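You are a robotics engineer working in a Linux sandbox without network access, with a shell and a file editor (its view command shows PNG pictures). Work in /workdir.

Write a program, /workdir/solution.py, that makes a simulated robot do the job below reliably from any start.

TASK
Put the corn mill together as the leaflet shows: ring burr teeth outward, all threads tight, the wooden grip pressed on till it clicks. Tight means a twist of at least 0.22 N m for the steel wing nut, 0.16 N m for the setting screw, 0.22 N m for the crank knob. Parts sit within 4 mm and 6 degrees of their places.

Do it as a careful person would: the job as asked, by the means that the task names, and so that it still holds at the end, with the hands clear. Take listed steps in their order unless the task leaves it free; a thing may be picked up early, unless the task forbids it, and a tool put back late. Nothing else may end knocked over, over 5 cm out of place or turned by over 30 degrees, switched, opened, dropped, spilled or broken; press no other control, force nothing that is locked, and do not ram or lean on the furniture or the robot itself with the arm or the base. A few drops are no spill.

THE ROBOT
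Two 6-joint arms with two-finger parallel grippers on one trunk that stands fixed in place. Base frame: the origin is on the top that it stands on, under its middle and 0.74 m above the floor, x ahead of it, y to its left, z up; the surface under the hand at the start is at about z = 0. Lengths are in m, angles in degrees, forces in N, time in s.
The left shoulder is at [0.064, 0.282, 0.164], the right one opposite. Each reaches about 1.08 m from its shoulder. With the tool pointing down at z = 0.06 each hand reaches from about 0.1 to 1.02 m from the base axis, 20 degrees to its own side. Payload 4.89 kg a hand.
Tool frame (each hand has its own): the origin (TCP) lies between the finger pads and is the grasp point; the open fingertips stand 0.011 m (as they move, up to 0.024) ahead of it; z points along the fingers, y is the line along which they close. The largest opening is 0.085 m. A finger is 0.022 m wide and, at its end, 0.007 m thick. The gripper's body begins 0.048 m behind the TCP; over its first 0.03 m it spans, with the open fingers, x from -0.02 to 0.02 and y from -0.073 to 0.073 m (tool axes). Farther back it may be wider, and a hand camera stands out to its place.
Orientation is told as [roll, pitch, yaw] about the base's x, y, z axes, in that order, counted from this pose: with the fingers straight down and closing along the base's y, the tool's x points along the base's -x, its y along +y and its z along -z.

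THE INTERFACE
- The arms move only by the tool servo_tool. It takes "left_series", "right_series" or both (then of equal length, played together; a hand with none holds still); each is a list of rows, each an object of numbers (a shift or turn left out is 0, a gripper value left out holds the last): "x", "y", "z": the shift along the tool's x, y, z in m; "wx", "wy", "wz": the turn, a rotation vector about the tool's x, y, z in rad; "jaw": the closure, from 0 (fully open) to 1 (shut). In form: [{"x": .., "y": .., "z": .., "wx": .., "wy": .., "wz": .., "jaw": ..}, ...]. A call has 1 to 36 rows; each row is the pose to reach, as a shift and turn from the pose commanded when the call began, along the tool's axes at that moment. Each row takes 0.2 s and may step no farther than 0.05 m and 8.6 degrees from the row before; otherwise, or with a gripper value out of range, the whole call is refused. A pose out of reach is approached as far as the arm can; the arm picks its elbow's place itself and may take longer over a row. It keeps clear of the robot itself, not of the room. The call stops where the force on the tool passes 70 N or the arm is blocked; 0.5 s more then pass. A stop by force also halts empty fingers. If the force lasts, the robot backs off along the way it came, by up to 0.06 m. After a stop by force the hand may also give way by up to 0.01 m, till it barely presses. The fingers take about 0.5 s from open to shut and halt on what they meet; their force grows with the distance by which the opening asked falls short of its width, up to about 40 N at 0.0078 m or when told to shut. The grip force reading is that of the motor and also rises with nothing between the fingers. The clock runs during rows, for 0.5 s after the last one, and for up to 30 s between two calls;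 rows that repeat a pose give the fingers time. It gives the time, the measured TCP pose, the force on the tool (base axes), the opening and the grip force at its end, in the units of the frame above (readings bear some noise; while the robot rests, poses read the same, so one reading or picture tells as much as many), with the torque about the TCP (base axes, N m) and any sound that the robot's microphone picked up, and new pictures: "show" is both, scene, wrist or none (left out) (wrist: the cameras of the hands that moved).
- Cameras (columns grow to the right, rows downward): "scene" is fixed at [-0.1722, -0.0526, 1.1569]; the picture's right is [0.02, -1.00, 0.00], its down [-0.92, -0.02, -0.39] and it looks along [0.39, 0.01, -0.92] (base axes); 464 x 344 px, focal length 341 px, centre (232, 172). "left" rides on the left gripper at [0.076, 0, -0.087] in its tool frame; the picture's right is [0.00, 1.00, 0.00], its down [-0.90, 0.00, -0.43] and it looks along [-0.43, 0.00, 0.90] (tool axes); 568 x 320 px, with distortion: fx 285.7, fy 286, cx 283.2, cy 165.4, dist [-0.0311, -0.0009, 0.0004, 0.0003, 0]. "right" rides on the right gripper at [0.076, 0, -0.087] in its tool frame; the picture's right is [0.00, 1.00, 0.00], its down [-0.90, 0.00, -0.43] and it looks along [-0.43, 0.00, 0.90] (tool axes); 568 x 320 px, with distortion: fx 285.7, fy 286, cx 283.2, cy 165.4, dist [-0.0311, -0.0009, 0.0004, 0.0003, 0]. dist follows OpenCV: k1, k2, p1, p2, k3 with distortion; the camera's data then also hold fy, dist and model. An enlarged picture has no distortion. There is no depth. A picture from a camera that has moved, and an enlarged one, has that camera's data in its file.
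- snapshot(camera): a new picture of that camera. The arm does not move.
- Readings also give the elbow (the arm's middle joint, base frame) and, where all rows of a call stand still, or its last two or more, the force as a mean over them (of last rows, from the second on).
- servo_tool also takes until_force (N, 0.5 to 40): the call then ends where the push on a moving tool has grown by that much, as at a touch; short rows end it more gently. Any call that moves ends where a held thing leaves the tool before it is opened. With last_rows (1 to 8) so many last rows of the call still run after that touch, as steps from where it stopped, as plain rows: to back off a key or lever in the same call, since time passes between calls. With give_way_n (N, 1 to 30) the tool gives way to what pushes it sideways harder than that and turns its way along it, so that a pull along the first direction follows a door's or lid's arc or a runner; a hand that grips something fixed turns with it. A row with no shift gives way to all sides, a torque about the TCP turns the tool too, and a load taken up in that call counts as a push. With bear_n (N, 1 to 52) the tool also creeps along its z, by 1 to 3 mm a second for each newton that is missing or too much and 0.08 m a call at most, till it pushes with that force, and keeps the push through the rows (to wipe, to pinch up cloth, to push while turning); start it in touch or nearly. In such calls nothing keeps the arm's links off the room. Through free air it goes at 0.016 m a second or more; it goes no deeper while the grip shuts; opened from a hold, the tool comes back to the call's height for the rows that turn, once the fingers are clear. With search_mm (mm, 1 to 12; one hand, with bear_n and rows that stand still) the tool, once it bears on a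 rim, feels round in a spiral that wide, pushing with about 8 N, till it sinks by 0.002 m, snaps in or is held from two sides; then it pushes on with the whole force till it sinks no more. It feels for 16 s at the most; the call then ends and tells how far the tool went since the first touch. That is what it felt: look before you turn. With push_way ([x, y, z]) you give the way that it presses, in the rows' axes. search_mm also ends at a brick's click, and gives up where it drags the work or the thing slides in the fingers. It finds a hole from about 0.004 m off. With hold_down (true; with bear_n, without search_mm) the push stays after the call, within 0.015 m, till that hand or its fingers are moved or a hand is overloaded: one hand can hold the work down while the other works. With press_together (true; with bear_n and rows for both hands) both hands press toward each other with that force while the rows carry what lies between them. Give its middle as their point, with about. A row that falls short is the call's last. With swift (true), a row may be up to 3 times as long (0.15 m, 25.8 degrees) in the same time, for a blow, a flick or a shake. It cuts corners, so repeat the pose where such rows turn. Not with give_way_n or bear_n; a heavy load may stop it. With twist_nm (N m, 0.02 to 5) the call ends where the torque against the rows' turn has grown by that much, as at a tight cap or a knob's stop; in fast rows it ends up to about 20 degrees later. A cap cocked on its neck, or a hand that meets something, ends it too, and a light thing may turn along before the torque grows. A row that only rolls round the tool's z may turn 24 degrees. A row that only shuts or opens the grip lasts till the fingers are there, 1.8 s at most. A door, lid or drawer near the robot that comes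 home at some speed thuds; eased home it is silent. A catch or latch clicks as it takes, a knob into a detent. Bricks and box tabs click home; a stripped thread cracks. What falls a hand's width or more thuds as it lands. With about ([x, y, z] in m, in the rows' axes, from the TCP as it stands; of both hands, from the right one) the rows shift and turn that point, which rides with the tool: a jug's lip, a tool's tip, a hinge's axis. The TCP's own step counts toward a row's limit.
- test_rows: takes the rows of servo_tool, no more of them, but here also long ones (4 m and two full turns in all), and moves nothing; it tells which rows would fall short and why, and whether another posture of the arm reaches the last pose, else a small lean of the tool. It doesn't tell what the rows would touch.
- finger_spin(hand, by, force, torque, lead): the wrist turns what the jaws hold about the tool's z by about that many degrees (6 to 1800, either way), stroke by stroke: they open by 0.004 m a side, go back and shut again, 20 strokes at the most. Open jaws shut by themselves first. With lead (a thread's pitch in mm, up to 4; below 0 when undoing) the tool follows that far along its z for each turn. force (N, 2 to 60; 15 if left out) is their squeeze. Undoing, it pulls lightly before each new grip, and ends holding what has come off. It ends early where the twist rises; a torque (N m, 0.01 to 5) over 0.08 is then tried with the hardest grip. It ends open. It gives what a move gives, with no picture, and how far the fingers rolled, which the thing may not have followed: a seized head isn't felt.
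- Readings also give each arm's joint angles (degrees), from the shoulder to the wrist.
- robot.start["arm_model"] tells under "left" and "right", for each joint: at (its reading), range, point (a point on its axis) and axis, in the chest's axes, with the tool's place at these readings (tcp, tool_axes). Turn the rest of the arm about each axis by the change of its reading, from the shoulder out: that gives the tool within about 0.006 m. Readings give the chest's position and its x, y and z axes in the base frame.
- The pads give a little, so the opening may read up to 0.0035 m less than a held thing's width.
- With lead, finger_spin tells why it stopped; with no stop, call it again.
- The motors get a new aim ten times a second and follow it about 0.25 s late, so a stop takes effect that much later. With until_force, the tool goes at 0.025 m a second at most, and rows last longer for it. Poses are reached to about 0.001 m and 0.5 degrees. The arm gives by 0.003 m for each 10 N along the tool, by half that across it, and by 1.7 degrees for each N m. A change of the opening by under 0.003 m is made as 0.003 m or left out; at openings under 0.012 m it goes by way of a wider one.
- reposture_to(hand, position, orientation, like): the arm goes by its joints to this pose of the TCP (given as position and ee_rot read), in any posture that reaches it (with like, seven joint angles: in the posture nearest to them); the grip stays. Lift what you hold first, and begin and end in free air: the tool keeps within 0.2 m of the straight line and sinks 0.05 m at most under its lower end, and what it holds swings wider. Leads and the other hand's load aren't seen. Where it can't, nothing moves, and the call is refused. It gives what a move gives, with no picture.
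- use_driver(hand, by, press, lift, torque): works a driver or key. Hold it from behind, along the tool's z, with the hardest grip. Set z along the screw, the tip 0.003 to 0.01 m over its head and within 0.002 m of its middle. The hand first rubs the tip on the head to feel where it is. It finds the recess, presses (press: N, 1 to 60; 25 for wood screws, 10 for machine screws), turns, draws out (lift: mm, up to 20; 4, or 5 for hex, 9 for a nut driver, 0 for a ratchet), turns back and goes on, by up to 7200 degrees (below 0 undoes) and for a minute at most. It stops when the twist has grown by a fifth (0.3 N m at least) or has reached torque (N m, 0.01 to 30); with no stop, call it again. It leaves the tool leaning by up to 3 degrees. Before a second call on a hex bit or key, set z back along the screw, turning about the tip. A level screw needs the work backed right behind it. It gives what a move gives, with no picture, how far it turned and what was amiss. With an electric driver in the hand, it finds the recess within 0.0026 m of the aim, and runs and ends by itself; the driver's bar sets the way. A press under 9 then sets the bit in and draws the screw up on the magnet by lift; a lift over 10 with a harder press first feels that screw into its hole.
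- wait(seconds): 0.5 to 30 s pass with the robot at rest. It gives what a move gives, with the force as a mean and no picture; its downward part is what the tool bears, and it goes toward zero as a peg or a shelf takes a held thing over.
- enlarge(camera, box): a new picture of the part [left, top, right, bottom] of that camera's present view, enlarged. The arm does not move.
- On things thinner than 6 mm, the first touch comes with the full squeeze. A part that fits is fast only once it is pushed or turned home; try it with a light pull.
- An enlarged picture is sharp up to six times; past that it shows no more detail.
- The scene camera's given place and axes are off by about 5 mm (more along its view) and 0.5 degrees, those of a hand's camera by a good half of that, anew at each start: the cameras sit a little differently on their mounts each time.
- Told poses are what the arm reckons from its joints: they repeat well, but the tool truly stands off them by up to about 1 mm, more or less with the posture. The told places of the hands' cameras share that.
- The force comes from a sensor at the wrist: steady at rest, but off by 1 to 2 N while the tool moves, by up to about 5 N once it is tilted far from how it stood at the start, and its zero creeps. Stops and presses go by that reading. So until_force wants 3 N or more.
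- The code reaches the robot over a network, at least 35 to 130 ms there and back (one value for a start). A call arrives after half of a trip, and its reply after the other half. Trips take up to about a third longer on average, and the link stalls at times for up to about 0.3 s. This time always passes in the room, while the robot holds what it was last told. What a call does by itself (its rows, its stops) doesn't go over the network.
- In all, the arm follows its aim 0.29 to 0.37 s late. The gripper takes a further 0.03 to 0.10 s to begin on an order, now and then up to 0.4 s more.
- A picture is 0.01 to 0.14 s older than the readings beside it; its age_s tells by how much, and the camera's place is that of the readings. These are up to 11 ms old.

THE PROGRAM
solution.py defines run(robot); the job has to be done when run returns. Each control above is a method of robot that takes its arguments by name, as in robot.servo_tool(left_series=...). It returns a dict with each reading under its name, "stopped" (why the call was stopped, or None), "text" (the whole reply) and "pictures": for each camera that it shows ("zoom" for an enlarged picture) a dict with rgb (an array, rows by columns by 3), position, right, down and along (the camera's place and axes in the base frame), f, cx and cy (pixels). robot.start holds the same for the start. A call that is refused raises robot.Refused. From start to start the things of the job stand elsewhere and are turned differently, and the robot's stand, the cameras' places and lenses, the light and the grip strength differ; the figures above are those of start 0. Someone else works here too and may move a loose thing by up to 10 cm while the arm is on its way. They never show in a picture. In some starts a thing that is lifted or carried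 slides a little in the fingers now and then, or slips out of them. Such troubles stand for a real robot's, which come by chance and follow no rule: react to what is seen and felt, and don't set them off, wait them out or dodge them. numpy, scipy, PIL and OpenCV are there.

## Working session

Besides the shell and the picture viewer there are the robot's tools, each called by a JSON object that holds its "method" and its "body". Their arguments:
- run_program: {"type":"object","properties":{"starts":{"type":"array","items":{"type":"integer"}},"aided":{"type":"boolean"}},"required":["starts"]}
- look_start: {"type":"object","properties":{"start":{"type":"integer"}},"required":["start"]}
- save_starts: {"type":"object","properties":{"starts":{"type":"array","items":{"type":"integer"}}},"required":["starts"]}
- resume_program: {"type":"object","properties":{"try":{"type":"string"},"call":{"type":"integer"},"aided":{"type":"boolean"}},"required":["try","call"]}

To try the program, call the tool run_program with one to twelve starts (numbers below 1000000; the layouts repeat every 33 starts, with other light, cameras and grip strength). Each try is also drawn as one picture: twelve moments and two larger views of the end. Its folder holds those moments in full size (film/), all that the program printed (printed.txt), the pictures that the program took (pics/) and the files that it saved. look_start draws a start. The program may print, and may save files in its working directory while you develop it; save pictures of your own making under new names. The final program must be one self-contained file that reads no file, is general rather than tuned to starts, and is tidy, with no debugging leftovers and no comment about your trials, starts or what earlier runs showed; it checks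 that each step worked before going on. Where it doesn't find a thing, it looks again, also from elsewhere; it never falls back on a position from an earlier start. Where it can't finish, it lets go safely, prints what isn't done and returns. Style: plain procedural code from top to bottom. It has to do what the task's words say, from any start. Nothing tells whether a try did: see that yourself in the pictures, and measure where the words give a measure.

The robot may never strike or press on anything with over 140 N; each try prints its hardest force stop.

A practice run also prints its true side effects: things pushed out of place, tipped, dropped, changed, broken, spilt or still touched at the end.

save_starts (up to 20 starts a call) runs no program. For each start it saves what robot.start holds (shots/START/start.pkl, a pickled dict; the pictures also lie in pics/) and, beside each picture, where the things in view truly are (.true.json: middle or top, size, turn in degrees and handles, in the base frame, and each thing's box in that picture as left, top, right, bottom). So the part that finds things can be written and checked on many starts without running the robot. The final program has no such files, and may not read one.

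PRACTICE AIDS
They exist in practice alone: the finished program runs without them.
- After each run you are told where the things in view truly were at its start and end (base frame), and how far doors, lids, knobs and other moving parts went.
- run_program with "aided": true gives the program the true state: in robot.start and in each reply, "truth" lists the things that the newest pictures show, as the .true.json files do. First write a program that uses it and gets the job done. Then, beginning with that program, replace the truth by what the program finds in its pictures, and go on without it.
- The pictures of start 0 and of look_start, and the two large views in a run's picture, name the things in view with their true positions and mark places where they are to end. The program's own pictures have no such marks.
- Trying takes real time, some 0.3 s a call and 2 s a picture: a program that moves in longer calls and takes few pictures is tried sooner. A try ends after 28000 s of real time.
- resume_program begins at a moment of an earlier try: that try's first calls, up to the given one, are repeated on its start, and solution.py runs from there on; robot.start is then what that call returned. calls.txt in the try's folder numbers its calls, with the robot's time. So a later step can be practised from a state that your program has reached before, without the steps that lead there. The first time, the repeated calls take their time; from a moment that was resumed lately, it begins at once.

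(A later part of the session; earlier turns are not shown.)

View /workdir/runs/050_start226/film.png

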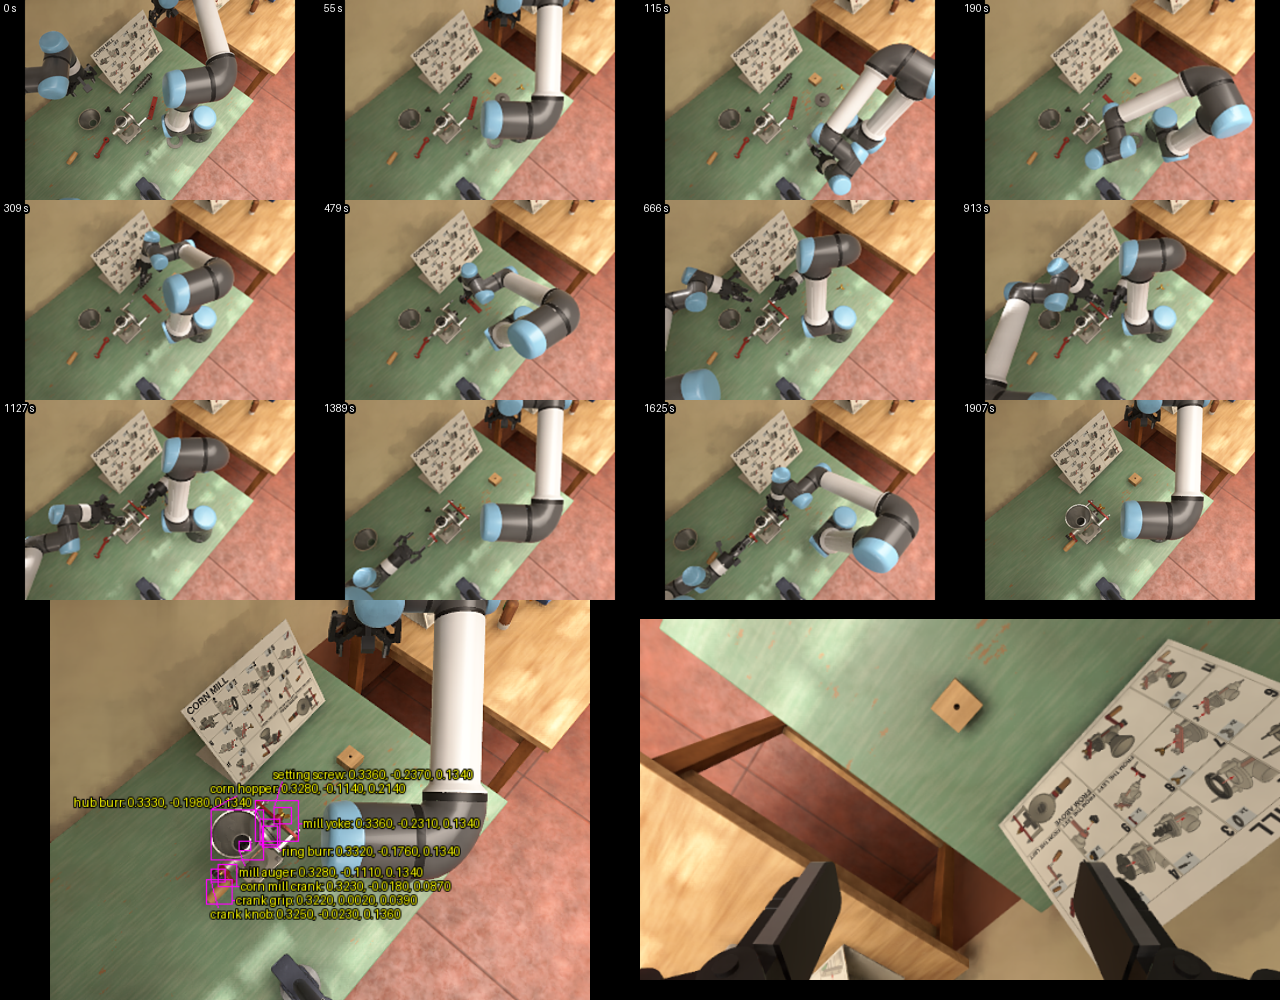

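View /workdir/m0.png

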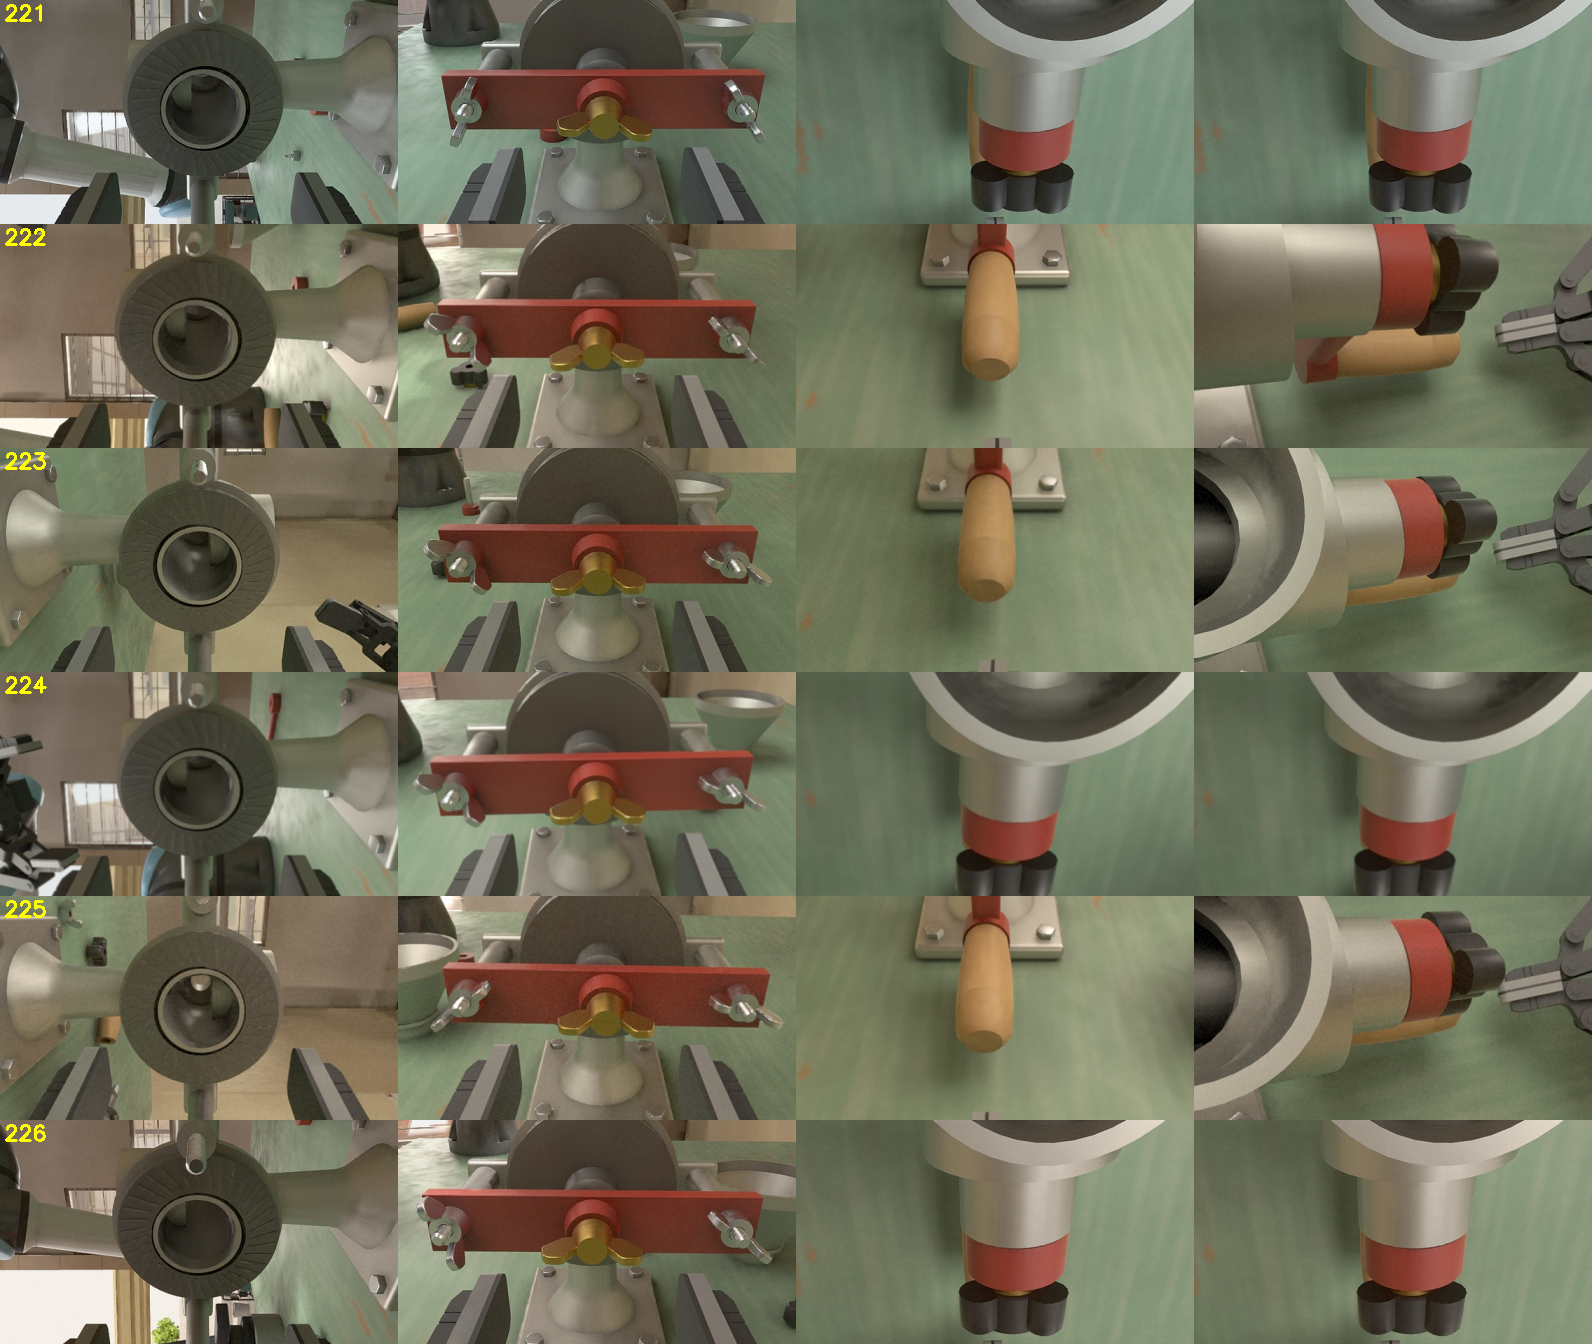

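View /workdir/m1.png

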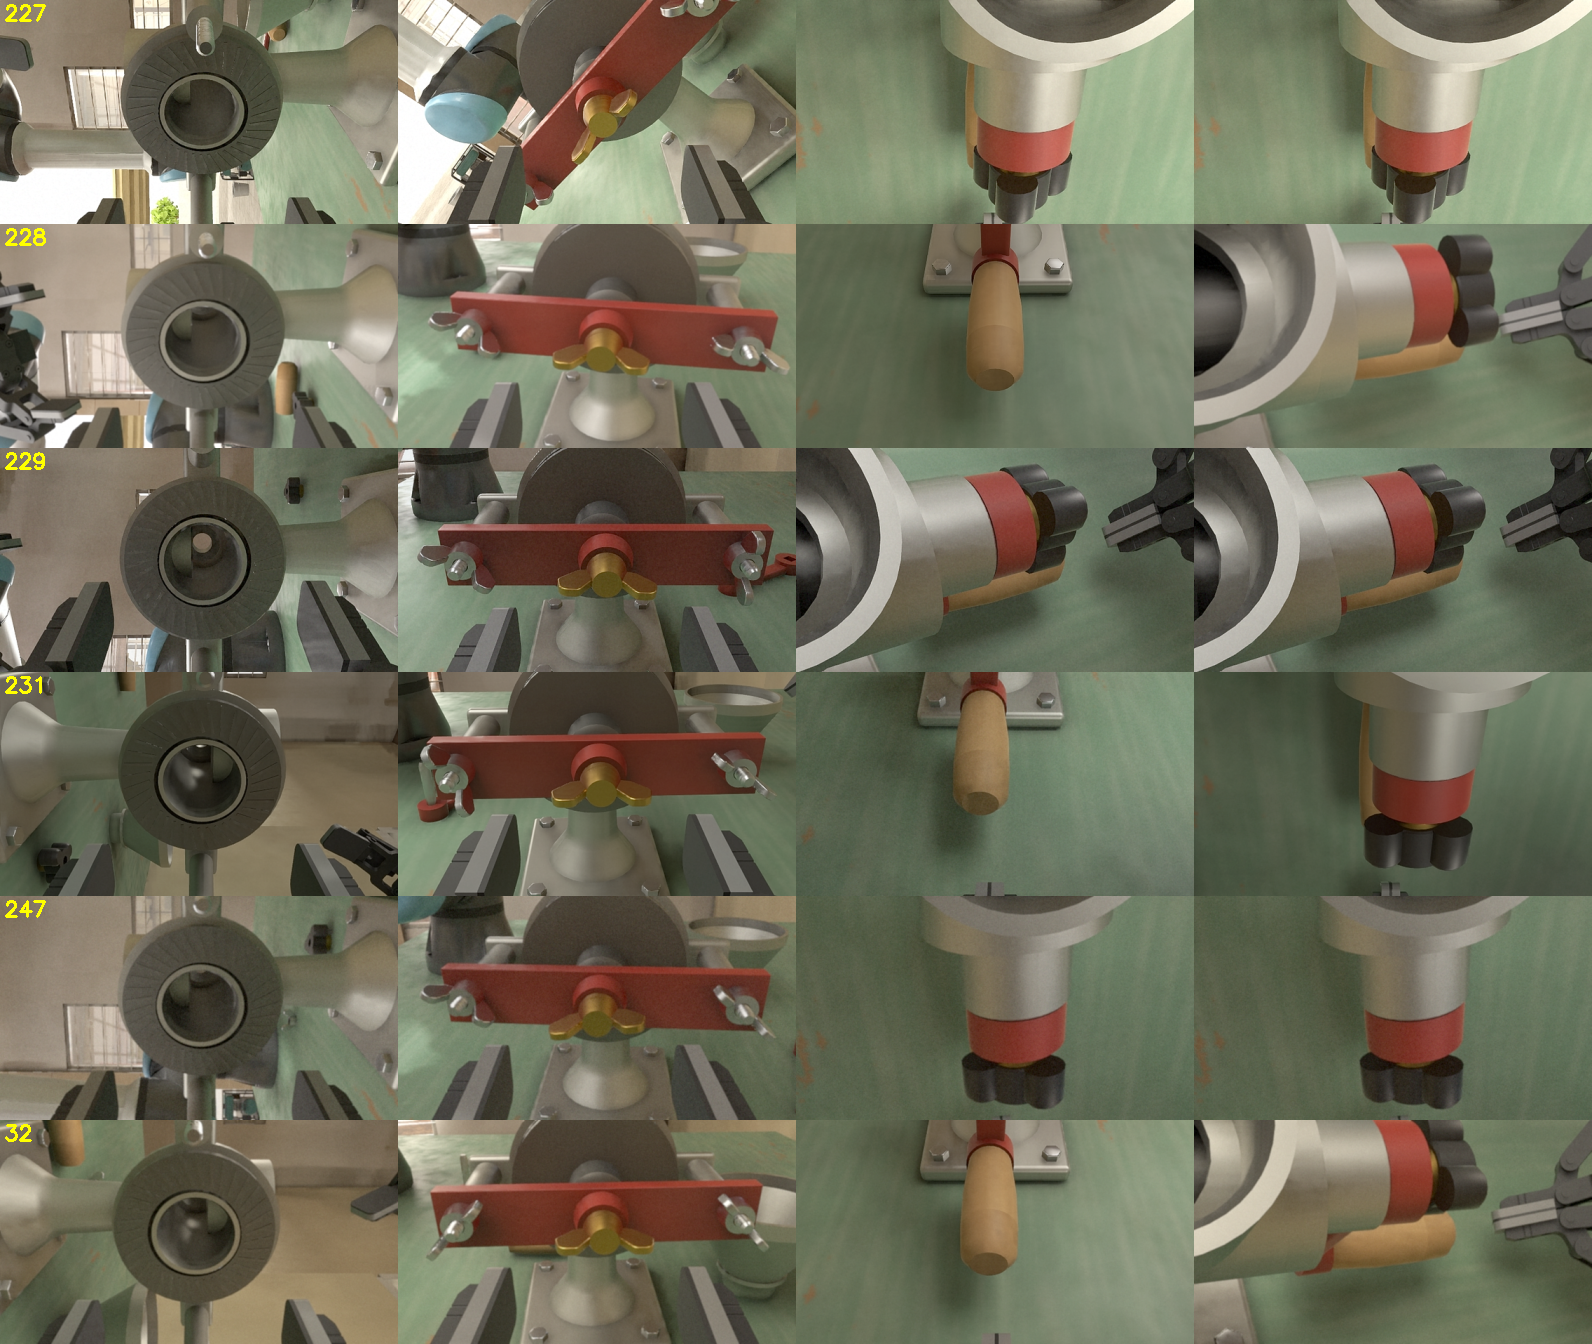

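```bash
cd /workdir; cat runs/047_start209/printed.txt; ls runs/047_start209 runs/046_start11; ls dev shots | head -100
```

```text
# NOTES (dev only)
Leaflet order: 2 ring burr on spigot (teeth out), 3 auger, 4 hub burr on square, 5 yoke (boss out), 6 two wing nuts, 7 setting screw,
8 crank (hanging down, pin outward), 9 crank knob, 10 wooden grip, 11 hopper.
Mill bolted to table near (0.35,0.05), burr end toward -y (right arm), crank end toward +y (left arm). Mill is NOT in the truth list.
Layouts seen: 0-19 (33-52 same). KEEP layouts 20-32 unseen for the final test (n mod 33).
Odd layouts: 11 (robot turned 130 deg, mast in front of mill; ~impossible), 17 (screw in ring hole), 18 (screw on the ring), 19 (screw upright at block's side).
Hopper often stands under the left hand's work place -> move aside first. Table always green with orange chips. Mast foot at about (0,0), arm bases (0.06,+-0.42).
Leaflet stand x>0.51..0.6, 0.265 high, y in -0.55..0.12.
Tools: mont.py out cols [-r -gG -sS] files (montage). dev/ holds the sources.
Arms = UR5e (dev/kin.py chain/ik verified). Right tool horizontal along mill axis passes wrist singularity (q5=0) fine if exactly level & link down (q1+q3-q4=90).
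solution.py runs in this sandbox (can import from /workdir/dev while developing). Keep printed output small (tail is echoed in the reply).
A row that falls short (self-collision/reach) gives NO 'stopped'; commanded pose = where it got. Resync aim from readings. Poses reached with ~0.4mm/0.15deg noise per move. Elbow >157 deg is limited.
ring, attempt 1: the arm has no room to put the ring on
ring, attempt 2: the arm has no room to put the ring on
ring, attempt 3: the arm has no room to put the ring on
ring, attempt 4: the arm has no room to put the ring on
ring, attempt 5: the arm has no room to put the ring on
ring, attempt 6: the arm has no room to put the ring on
ring, attempt 7: the arm has no room to put the ring on
ring, attempt 8: the arm has no room to put the ring on
ring, attempt 9: the arm has no room to put the ring on
ring, attempt 10: the arm has no room to put the ring on
Stopped, as the ring could not be fitted. Not done: ring, auger, hub, yoke, nut 1, nut 2, screw, crank, knob, grip, hopper.
runs/046_start11:
pics

runs/047_start209:
calls.txt
film
film.png
pics
printed.txt
solution.py
dev:
__pycache__
base0.py
drops.py
e1.py
ed.py
ex.py
ex_body.py
ex_push.py
g_mill.py
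g_parts.py
g_rect.py
kin.py
lib.py
mock.py
rect.py
s0_head.py
s1_shapes.py
s2_fit.py
s3_arm.py
s4_find.py
s5_look.py
s6_hand.py
s7_steps.py
show.py
t.py
t1.py
t2.py
t3.py
t4.py
t5.py
t6.py
t_body.py
t_col.py
t_crop.py
t_droop.py
t_drop.py
t_find.py
t_hold.py
t_mast.py
t_push.py
t_reach.py
t_room.py
t_route.py
t_show.py
t_turn.py
t_ways.py
v.py
verify.py

shots:
0
1
10
11
12
13
14
15
16
17
18
19
2
3
33
34
35
36
37
38
39
4
40
41
42
43
44
45
46
47
48
49
5
50
51
52
6
7
8
9
```

View /workdir/runs/047_start209/film.png

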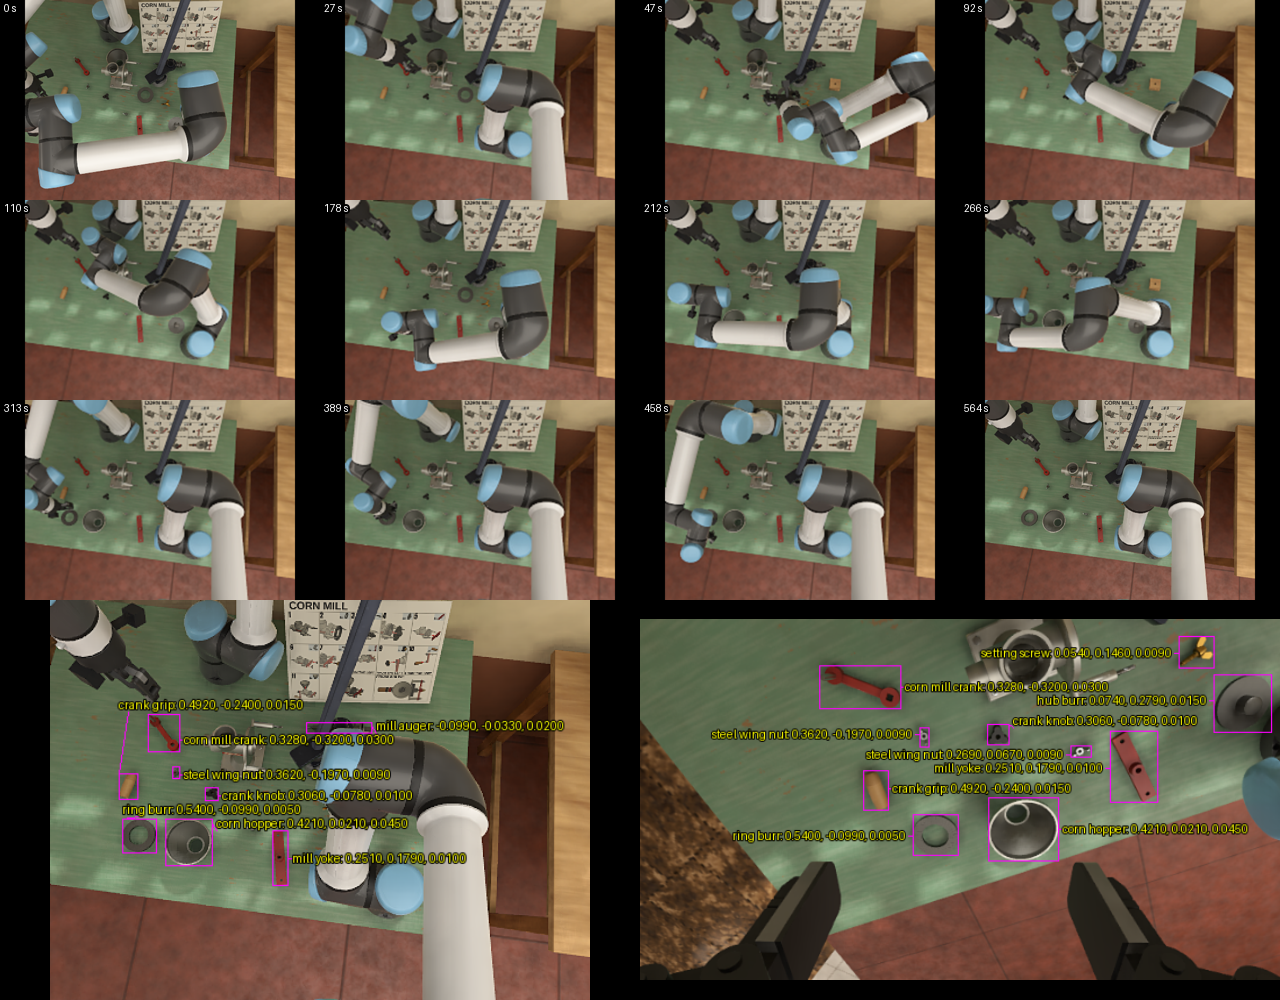

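```bash
cd /workdir && cmp solution.py runs/050_start32/solution.py && cmp solution.py runs/047_start198/solution.py && echo same-as-tested; awk 'length>120' solution.py | wc -l; grep -nE '^(import|from) ' solution.py; grep -nE 'open\(|pickle|imwrite|imread|np\.(save|load)|truth|log\(|sleep|print\(' solution.py; echo ---; grep -niE '(#|""").*(trial|\bstarts?\b|\brun \b|earlier|debug|todo|layout)' solution.py; echo ---; python -m pyflakes solution.py 2>&1 | head; sed -n 1,30p solution.py; tail -75 solution.py
```

```text
same-as-tested
0
6:import warnings
7:from contextlib import suppress
8:from functools import lru_cache
9:from itertools import product, takewhile
11:import cv2
12:import numpy as np
13:from scipy.spatial.transform import Rotation
295:        red, green, blue = np.log(view["rgb"].astype(np.float32) + 25).transpose(2, 0, 1)
928:        red, green, blue = np.log(smooth + 8).transpose(2, 0, 1)
2250:            print(f"{name}, attempt {len(troubles)}: {trouble}")
2263:        print(f"Stopped, as {trouble}. Not done: {', '.join(to_do)}.")
---
---
python3.13: No module named pyflakes
"""Puts the corn mill together: the right arm works at the burr end, the left at the crank end.

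Poses are 4 x 4 matrices in the base frame (metres); shapes are given in millimetres.
Things are found by fitting the edges of their shapes to the hand cameras' pictures.
"""
import warnings
from contextlib import suppress
from functools import lru_cache
from itertools import product, takewhile

import cv2
import numpy as np
from scipy.spatial.transform import Rotation

MM = 0.001
X, Y, Z = np.eye(3)
HANDS = ("left", "right")


class Trouble(Exception):
    """A step did not work."""


# ---------------------------------------------------------------- poses

def shift(x=0.0, y=0.0, z=0.0):
    pose = np.eye(4)
    pose[:3, 3] = x, y, z
    return pose



def is_on(name):
    """Whether a part that was last on its carrier is still there."""
    pose = state["things"].get(name, state["last seen"].get(name))
    if pose is None or near_seat(name, pose) > SEATS[name]["mouth"]:
        return False
    state["things"][name] = pose
    state["fitted"].add(name)
    if not look_again(name):
        forget(name, pose)
    return name in state["fitted"]


def free_hands():
    """After a mishap: leaves on the mill what is on, puts other loads on the table, and draws the hands back."""
    for hand in HANDS:
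        state["aims"][hand] = tool_pose(hand)
        if not state["held"][hand]:
            if clearance(hand, joints(hand), opening_of(hand), ignore=HANDS)[0] < 0.01:
                set_jaws(hand, opening_of(hand) + 16 * MM)
                probe(hand, aim(hand) @ shift(z=-0.04), 20)
            continue
        name = state["held"][hand][0]
        height = near_seat(name, load_pose(hand)) if SEATS[name]["carrier"] in ("mill", *state["fitted"]) else np.inf
        if height < SEATS[name]["home"] + 5 * MM * (name == "auger"):
            leave(hand)
            continue
        if height < SEATS[name]["clear"]:
            probe(hand, shift(*(SEATS[name]["clear"] - height) * seat_of(name)[:3, 2]) @ aim(hand), 25)
        park(other(hand))
        put_aside(hand, best_way_up(name, inverse(state["held"][hand][1]), opening_of(hand))[0])
        forget(name, state["things"][name])


def fit_part(name):
    """Puts a part on, brings it home and sees that it sits; after a mishap, tries again from where things are."""
    troubles = []
    while len(troubles) < 10:
        try:
            if troubles:
                free_hands()
            if name in loose_parts() and troubles[1:] and troubles[-1] == troubles[-2]:
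                move_aside(name)
            if not is_on(name):
                if name == "grip" and not look_again("crank"):
                    raise Trouble("the crank is not to be seen")
                put_on(name)
            bring_home(name)
            if not (is_seen(name) and sits(name) or look_again(name) and sits(name)):
                raise Trouble(f"the {name} does not sit in its place")
            return
        except Trouble as trouble:
            troubles.append(str(trouble))
            print(f"{name}, attempt {len(troubles)}: {trouble}")
    raise Trouble(f"the {name} could not be fitted")


def run(robot):
    begin(robot)
    to_do = list(SEATS)
    try:
        survey()
        while to_do:
            fit_part(to_do[0])
            to_do.pop(0)
    except Trouble as trouble:
        print(f"Stopped, as {trouble}. Not done: {', '.join(to_do)}.")
    with suppress(Trouble):
        free_hands()
    for hand in HANDS:
        with suppress(Trouble):
            if state["held"][hand]:
                set_down(hand, aim(hand)[2, 3])
            park(hand)
```

```bash
cd /workdir && n=0; s=0; f=0; for d in runs/047_* runs/048_* runs/050_*; do n=$((n+1)); if grep -q 'Stopped' $d/printed.txt; then f=$((f+1)); echo FAILED $d; elif grep -qE 'slipped|not seen in the fingers' $d/printed.txt; then s=$((s+1)); fi; done; echo tries $n failed $f finished-with-slips $s; grep -vE 'slipped' runs/04[78]_*/printed.txt runs/050_*/printed.txt | grep -v start209 | cut -c1-200; echo; cat runs/048_start214/printed.txt; grep -n -A32 '^def turn_tight' solution.py
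```

```text
FAILED runs/047_start209
FAILED runs/048_start214
tries 35 failed 2 finished-with-slips 17
runs/047_start201/printed.txt:hub, attempt 1: it found no way there; nothing moved
runs/048_start211/printed.txt:nut 2, attempt 1: the fingers are jammed on the thread
runs/048_start214/printed.txt:knob, attempt 1: the knob can't be picked up
runs/048_start214/printed.txt:knob, attempt 2: the knob can't be picked up
runs/048_start214/printed.txt:knob, attempt 3: the knob can't be picked up
runs/048_start214/printed.txt:knob, attempt 4: the knob can't be picked up
runs/048_start214/printed.txt:knob, attempt 5: the knob can't be picked up
runs/048_start214/printed.txt:knob, attempt 6: the knob can't be picked up
runs/048_start214/printed.txt:knob, attempt 7: the knob can't be picked up
runs/048_start214/printed.txt:knob, attempt 8: the knob can't be picked up
runs/048_start214/printed.txt:knob, attempt 9: the knob can't be picked up
runs/048_start214/printed.txt:knob, attempt 10: the knob can't be picked up
runs/048_start214/printed.txt:Stopped, as the knob could not be fitted. Not done: knob, grip, hopper.
runs/050_start224/printed.txt:hopper, attempt 1: the hopper is not seen in the fingers
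runs/050_start225/printed.txt:ring, attempt 1: the right hand has met something
runs/050_start225/printed.txt:auger, attempt 1: the right arm falls short of its goal
runs/050_start231/printed.txt:hub, attempt 1: it found no way there; nothing moved

yoke, attempt 1: the yoke has slipped out of the fingers
screw, attempt 1: the screw has slipped out of the fingers
crank, attempt 1: the knob has slipped out of the fingers
knob, attempt 1: the knob can't be picked up
knob, attempt 2: the knob can't be picked up
knob, attempt 3: the knob can't be picked up
knob, attempt 4: the knob can't be picked up
knob, attempt 5: the knob can't be picked up
knob, attempt 6: the knob can't be picked up
knob, attempt 7: the knob can't be picked up
knob, attempt 8: the knob can't be picked up
knob, attempt 9: the knob can't be picked up
knob, attempt 10: the knob can't be picked up
Stopped, as the knob could not be fitted. Not done: knob, grip, hopper.
2094:def turn_tight(name):
2095-    """Turns a part down its thread, stroke by stroke, till the twist is well over what it needs."""
2096-    hand, period, (twist, hold) = hand_for(name), PERIOD[kind_of(name)], THREADS[kind_of(name)]
2097-    axis, slant, middle = turning_room(name)
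2098-    seat, first, last, free = seat_of(name), middle - period / 2, middle + period / 2, 0.4 * slant * MM
2099-
2100-    def at(roll, lift=0.0):
2101-        return axis @ shift(z=lift) @ turn(Z, -roll) @ hold["pose"]
2102-
2103-    def arc(start, end, lift):
2104-        rows = int(abs(end - start) / (8 if name == "knob" else 15)) + 2
2105-        return [at(roll, lift) for roll in np.linspace(start, end, rows)]
2106-
2107-    def stroke(roll):
2108-        """Turns on from roll, in small steps once the twist rises; gives the roll reached and whether that is tight."""
2109-        while roll < last and servo(hand, arc(roll, last, -1.5 * MM), twist_nm=1.5 * twist)["short"]:
2110-            stop = -heading((inverse(axis) @ aim(hand) @ inverse(hold["pose"]))[:3, 0])
2111-            for roll in np.arange(stop + 3, last + 9, 3):
2112-                servo(hand, [at(roll, -MM)])
2113-                felt = twist_on(hand, seat) - unloaded
2114-                if felt > 1.5 * twist:
2115-                    return roll, True
2116-                if felt < 0.6 * twist and roll > stop + 8:
2117-                    break
2118-        return max(roll, last), False
2119-
2120-    set_jaws(hand, hold["opening"])
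2121-    if name != "knob":
2122-        watch(other(hand), showing(name, axis), [at(middle), at(middle, 0.035), *arc(first, last, 0)])
2123-    go_to(hand, at(middle, 0.035))
2124-    glide(hand, at(middle, free), 6)
2125-    start = middle + wrap(-middle - heading((inverse(axis) @ state["things"][name])[:3, 0]), period)
2126-    servo(hand, arc(middle, start, free) + [at(start)])
```

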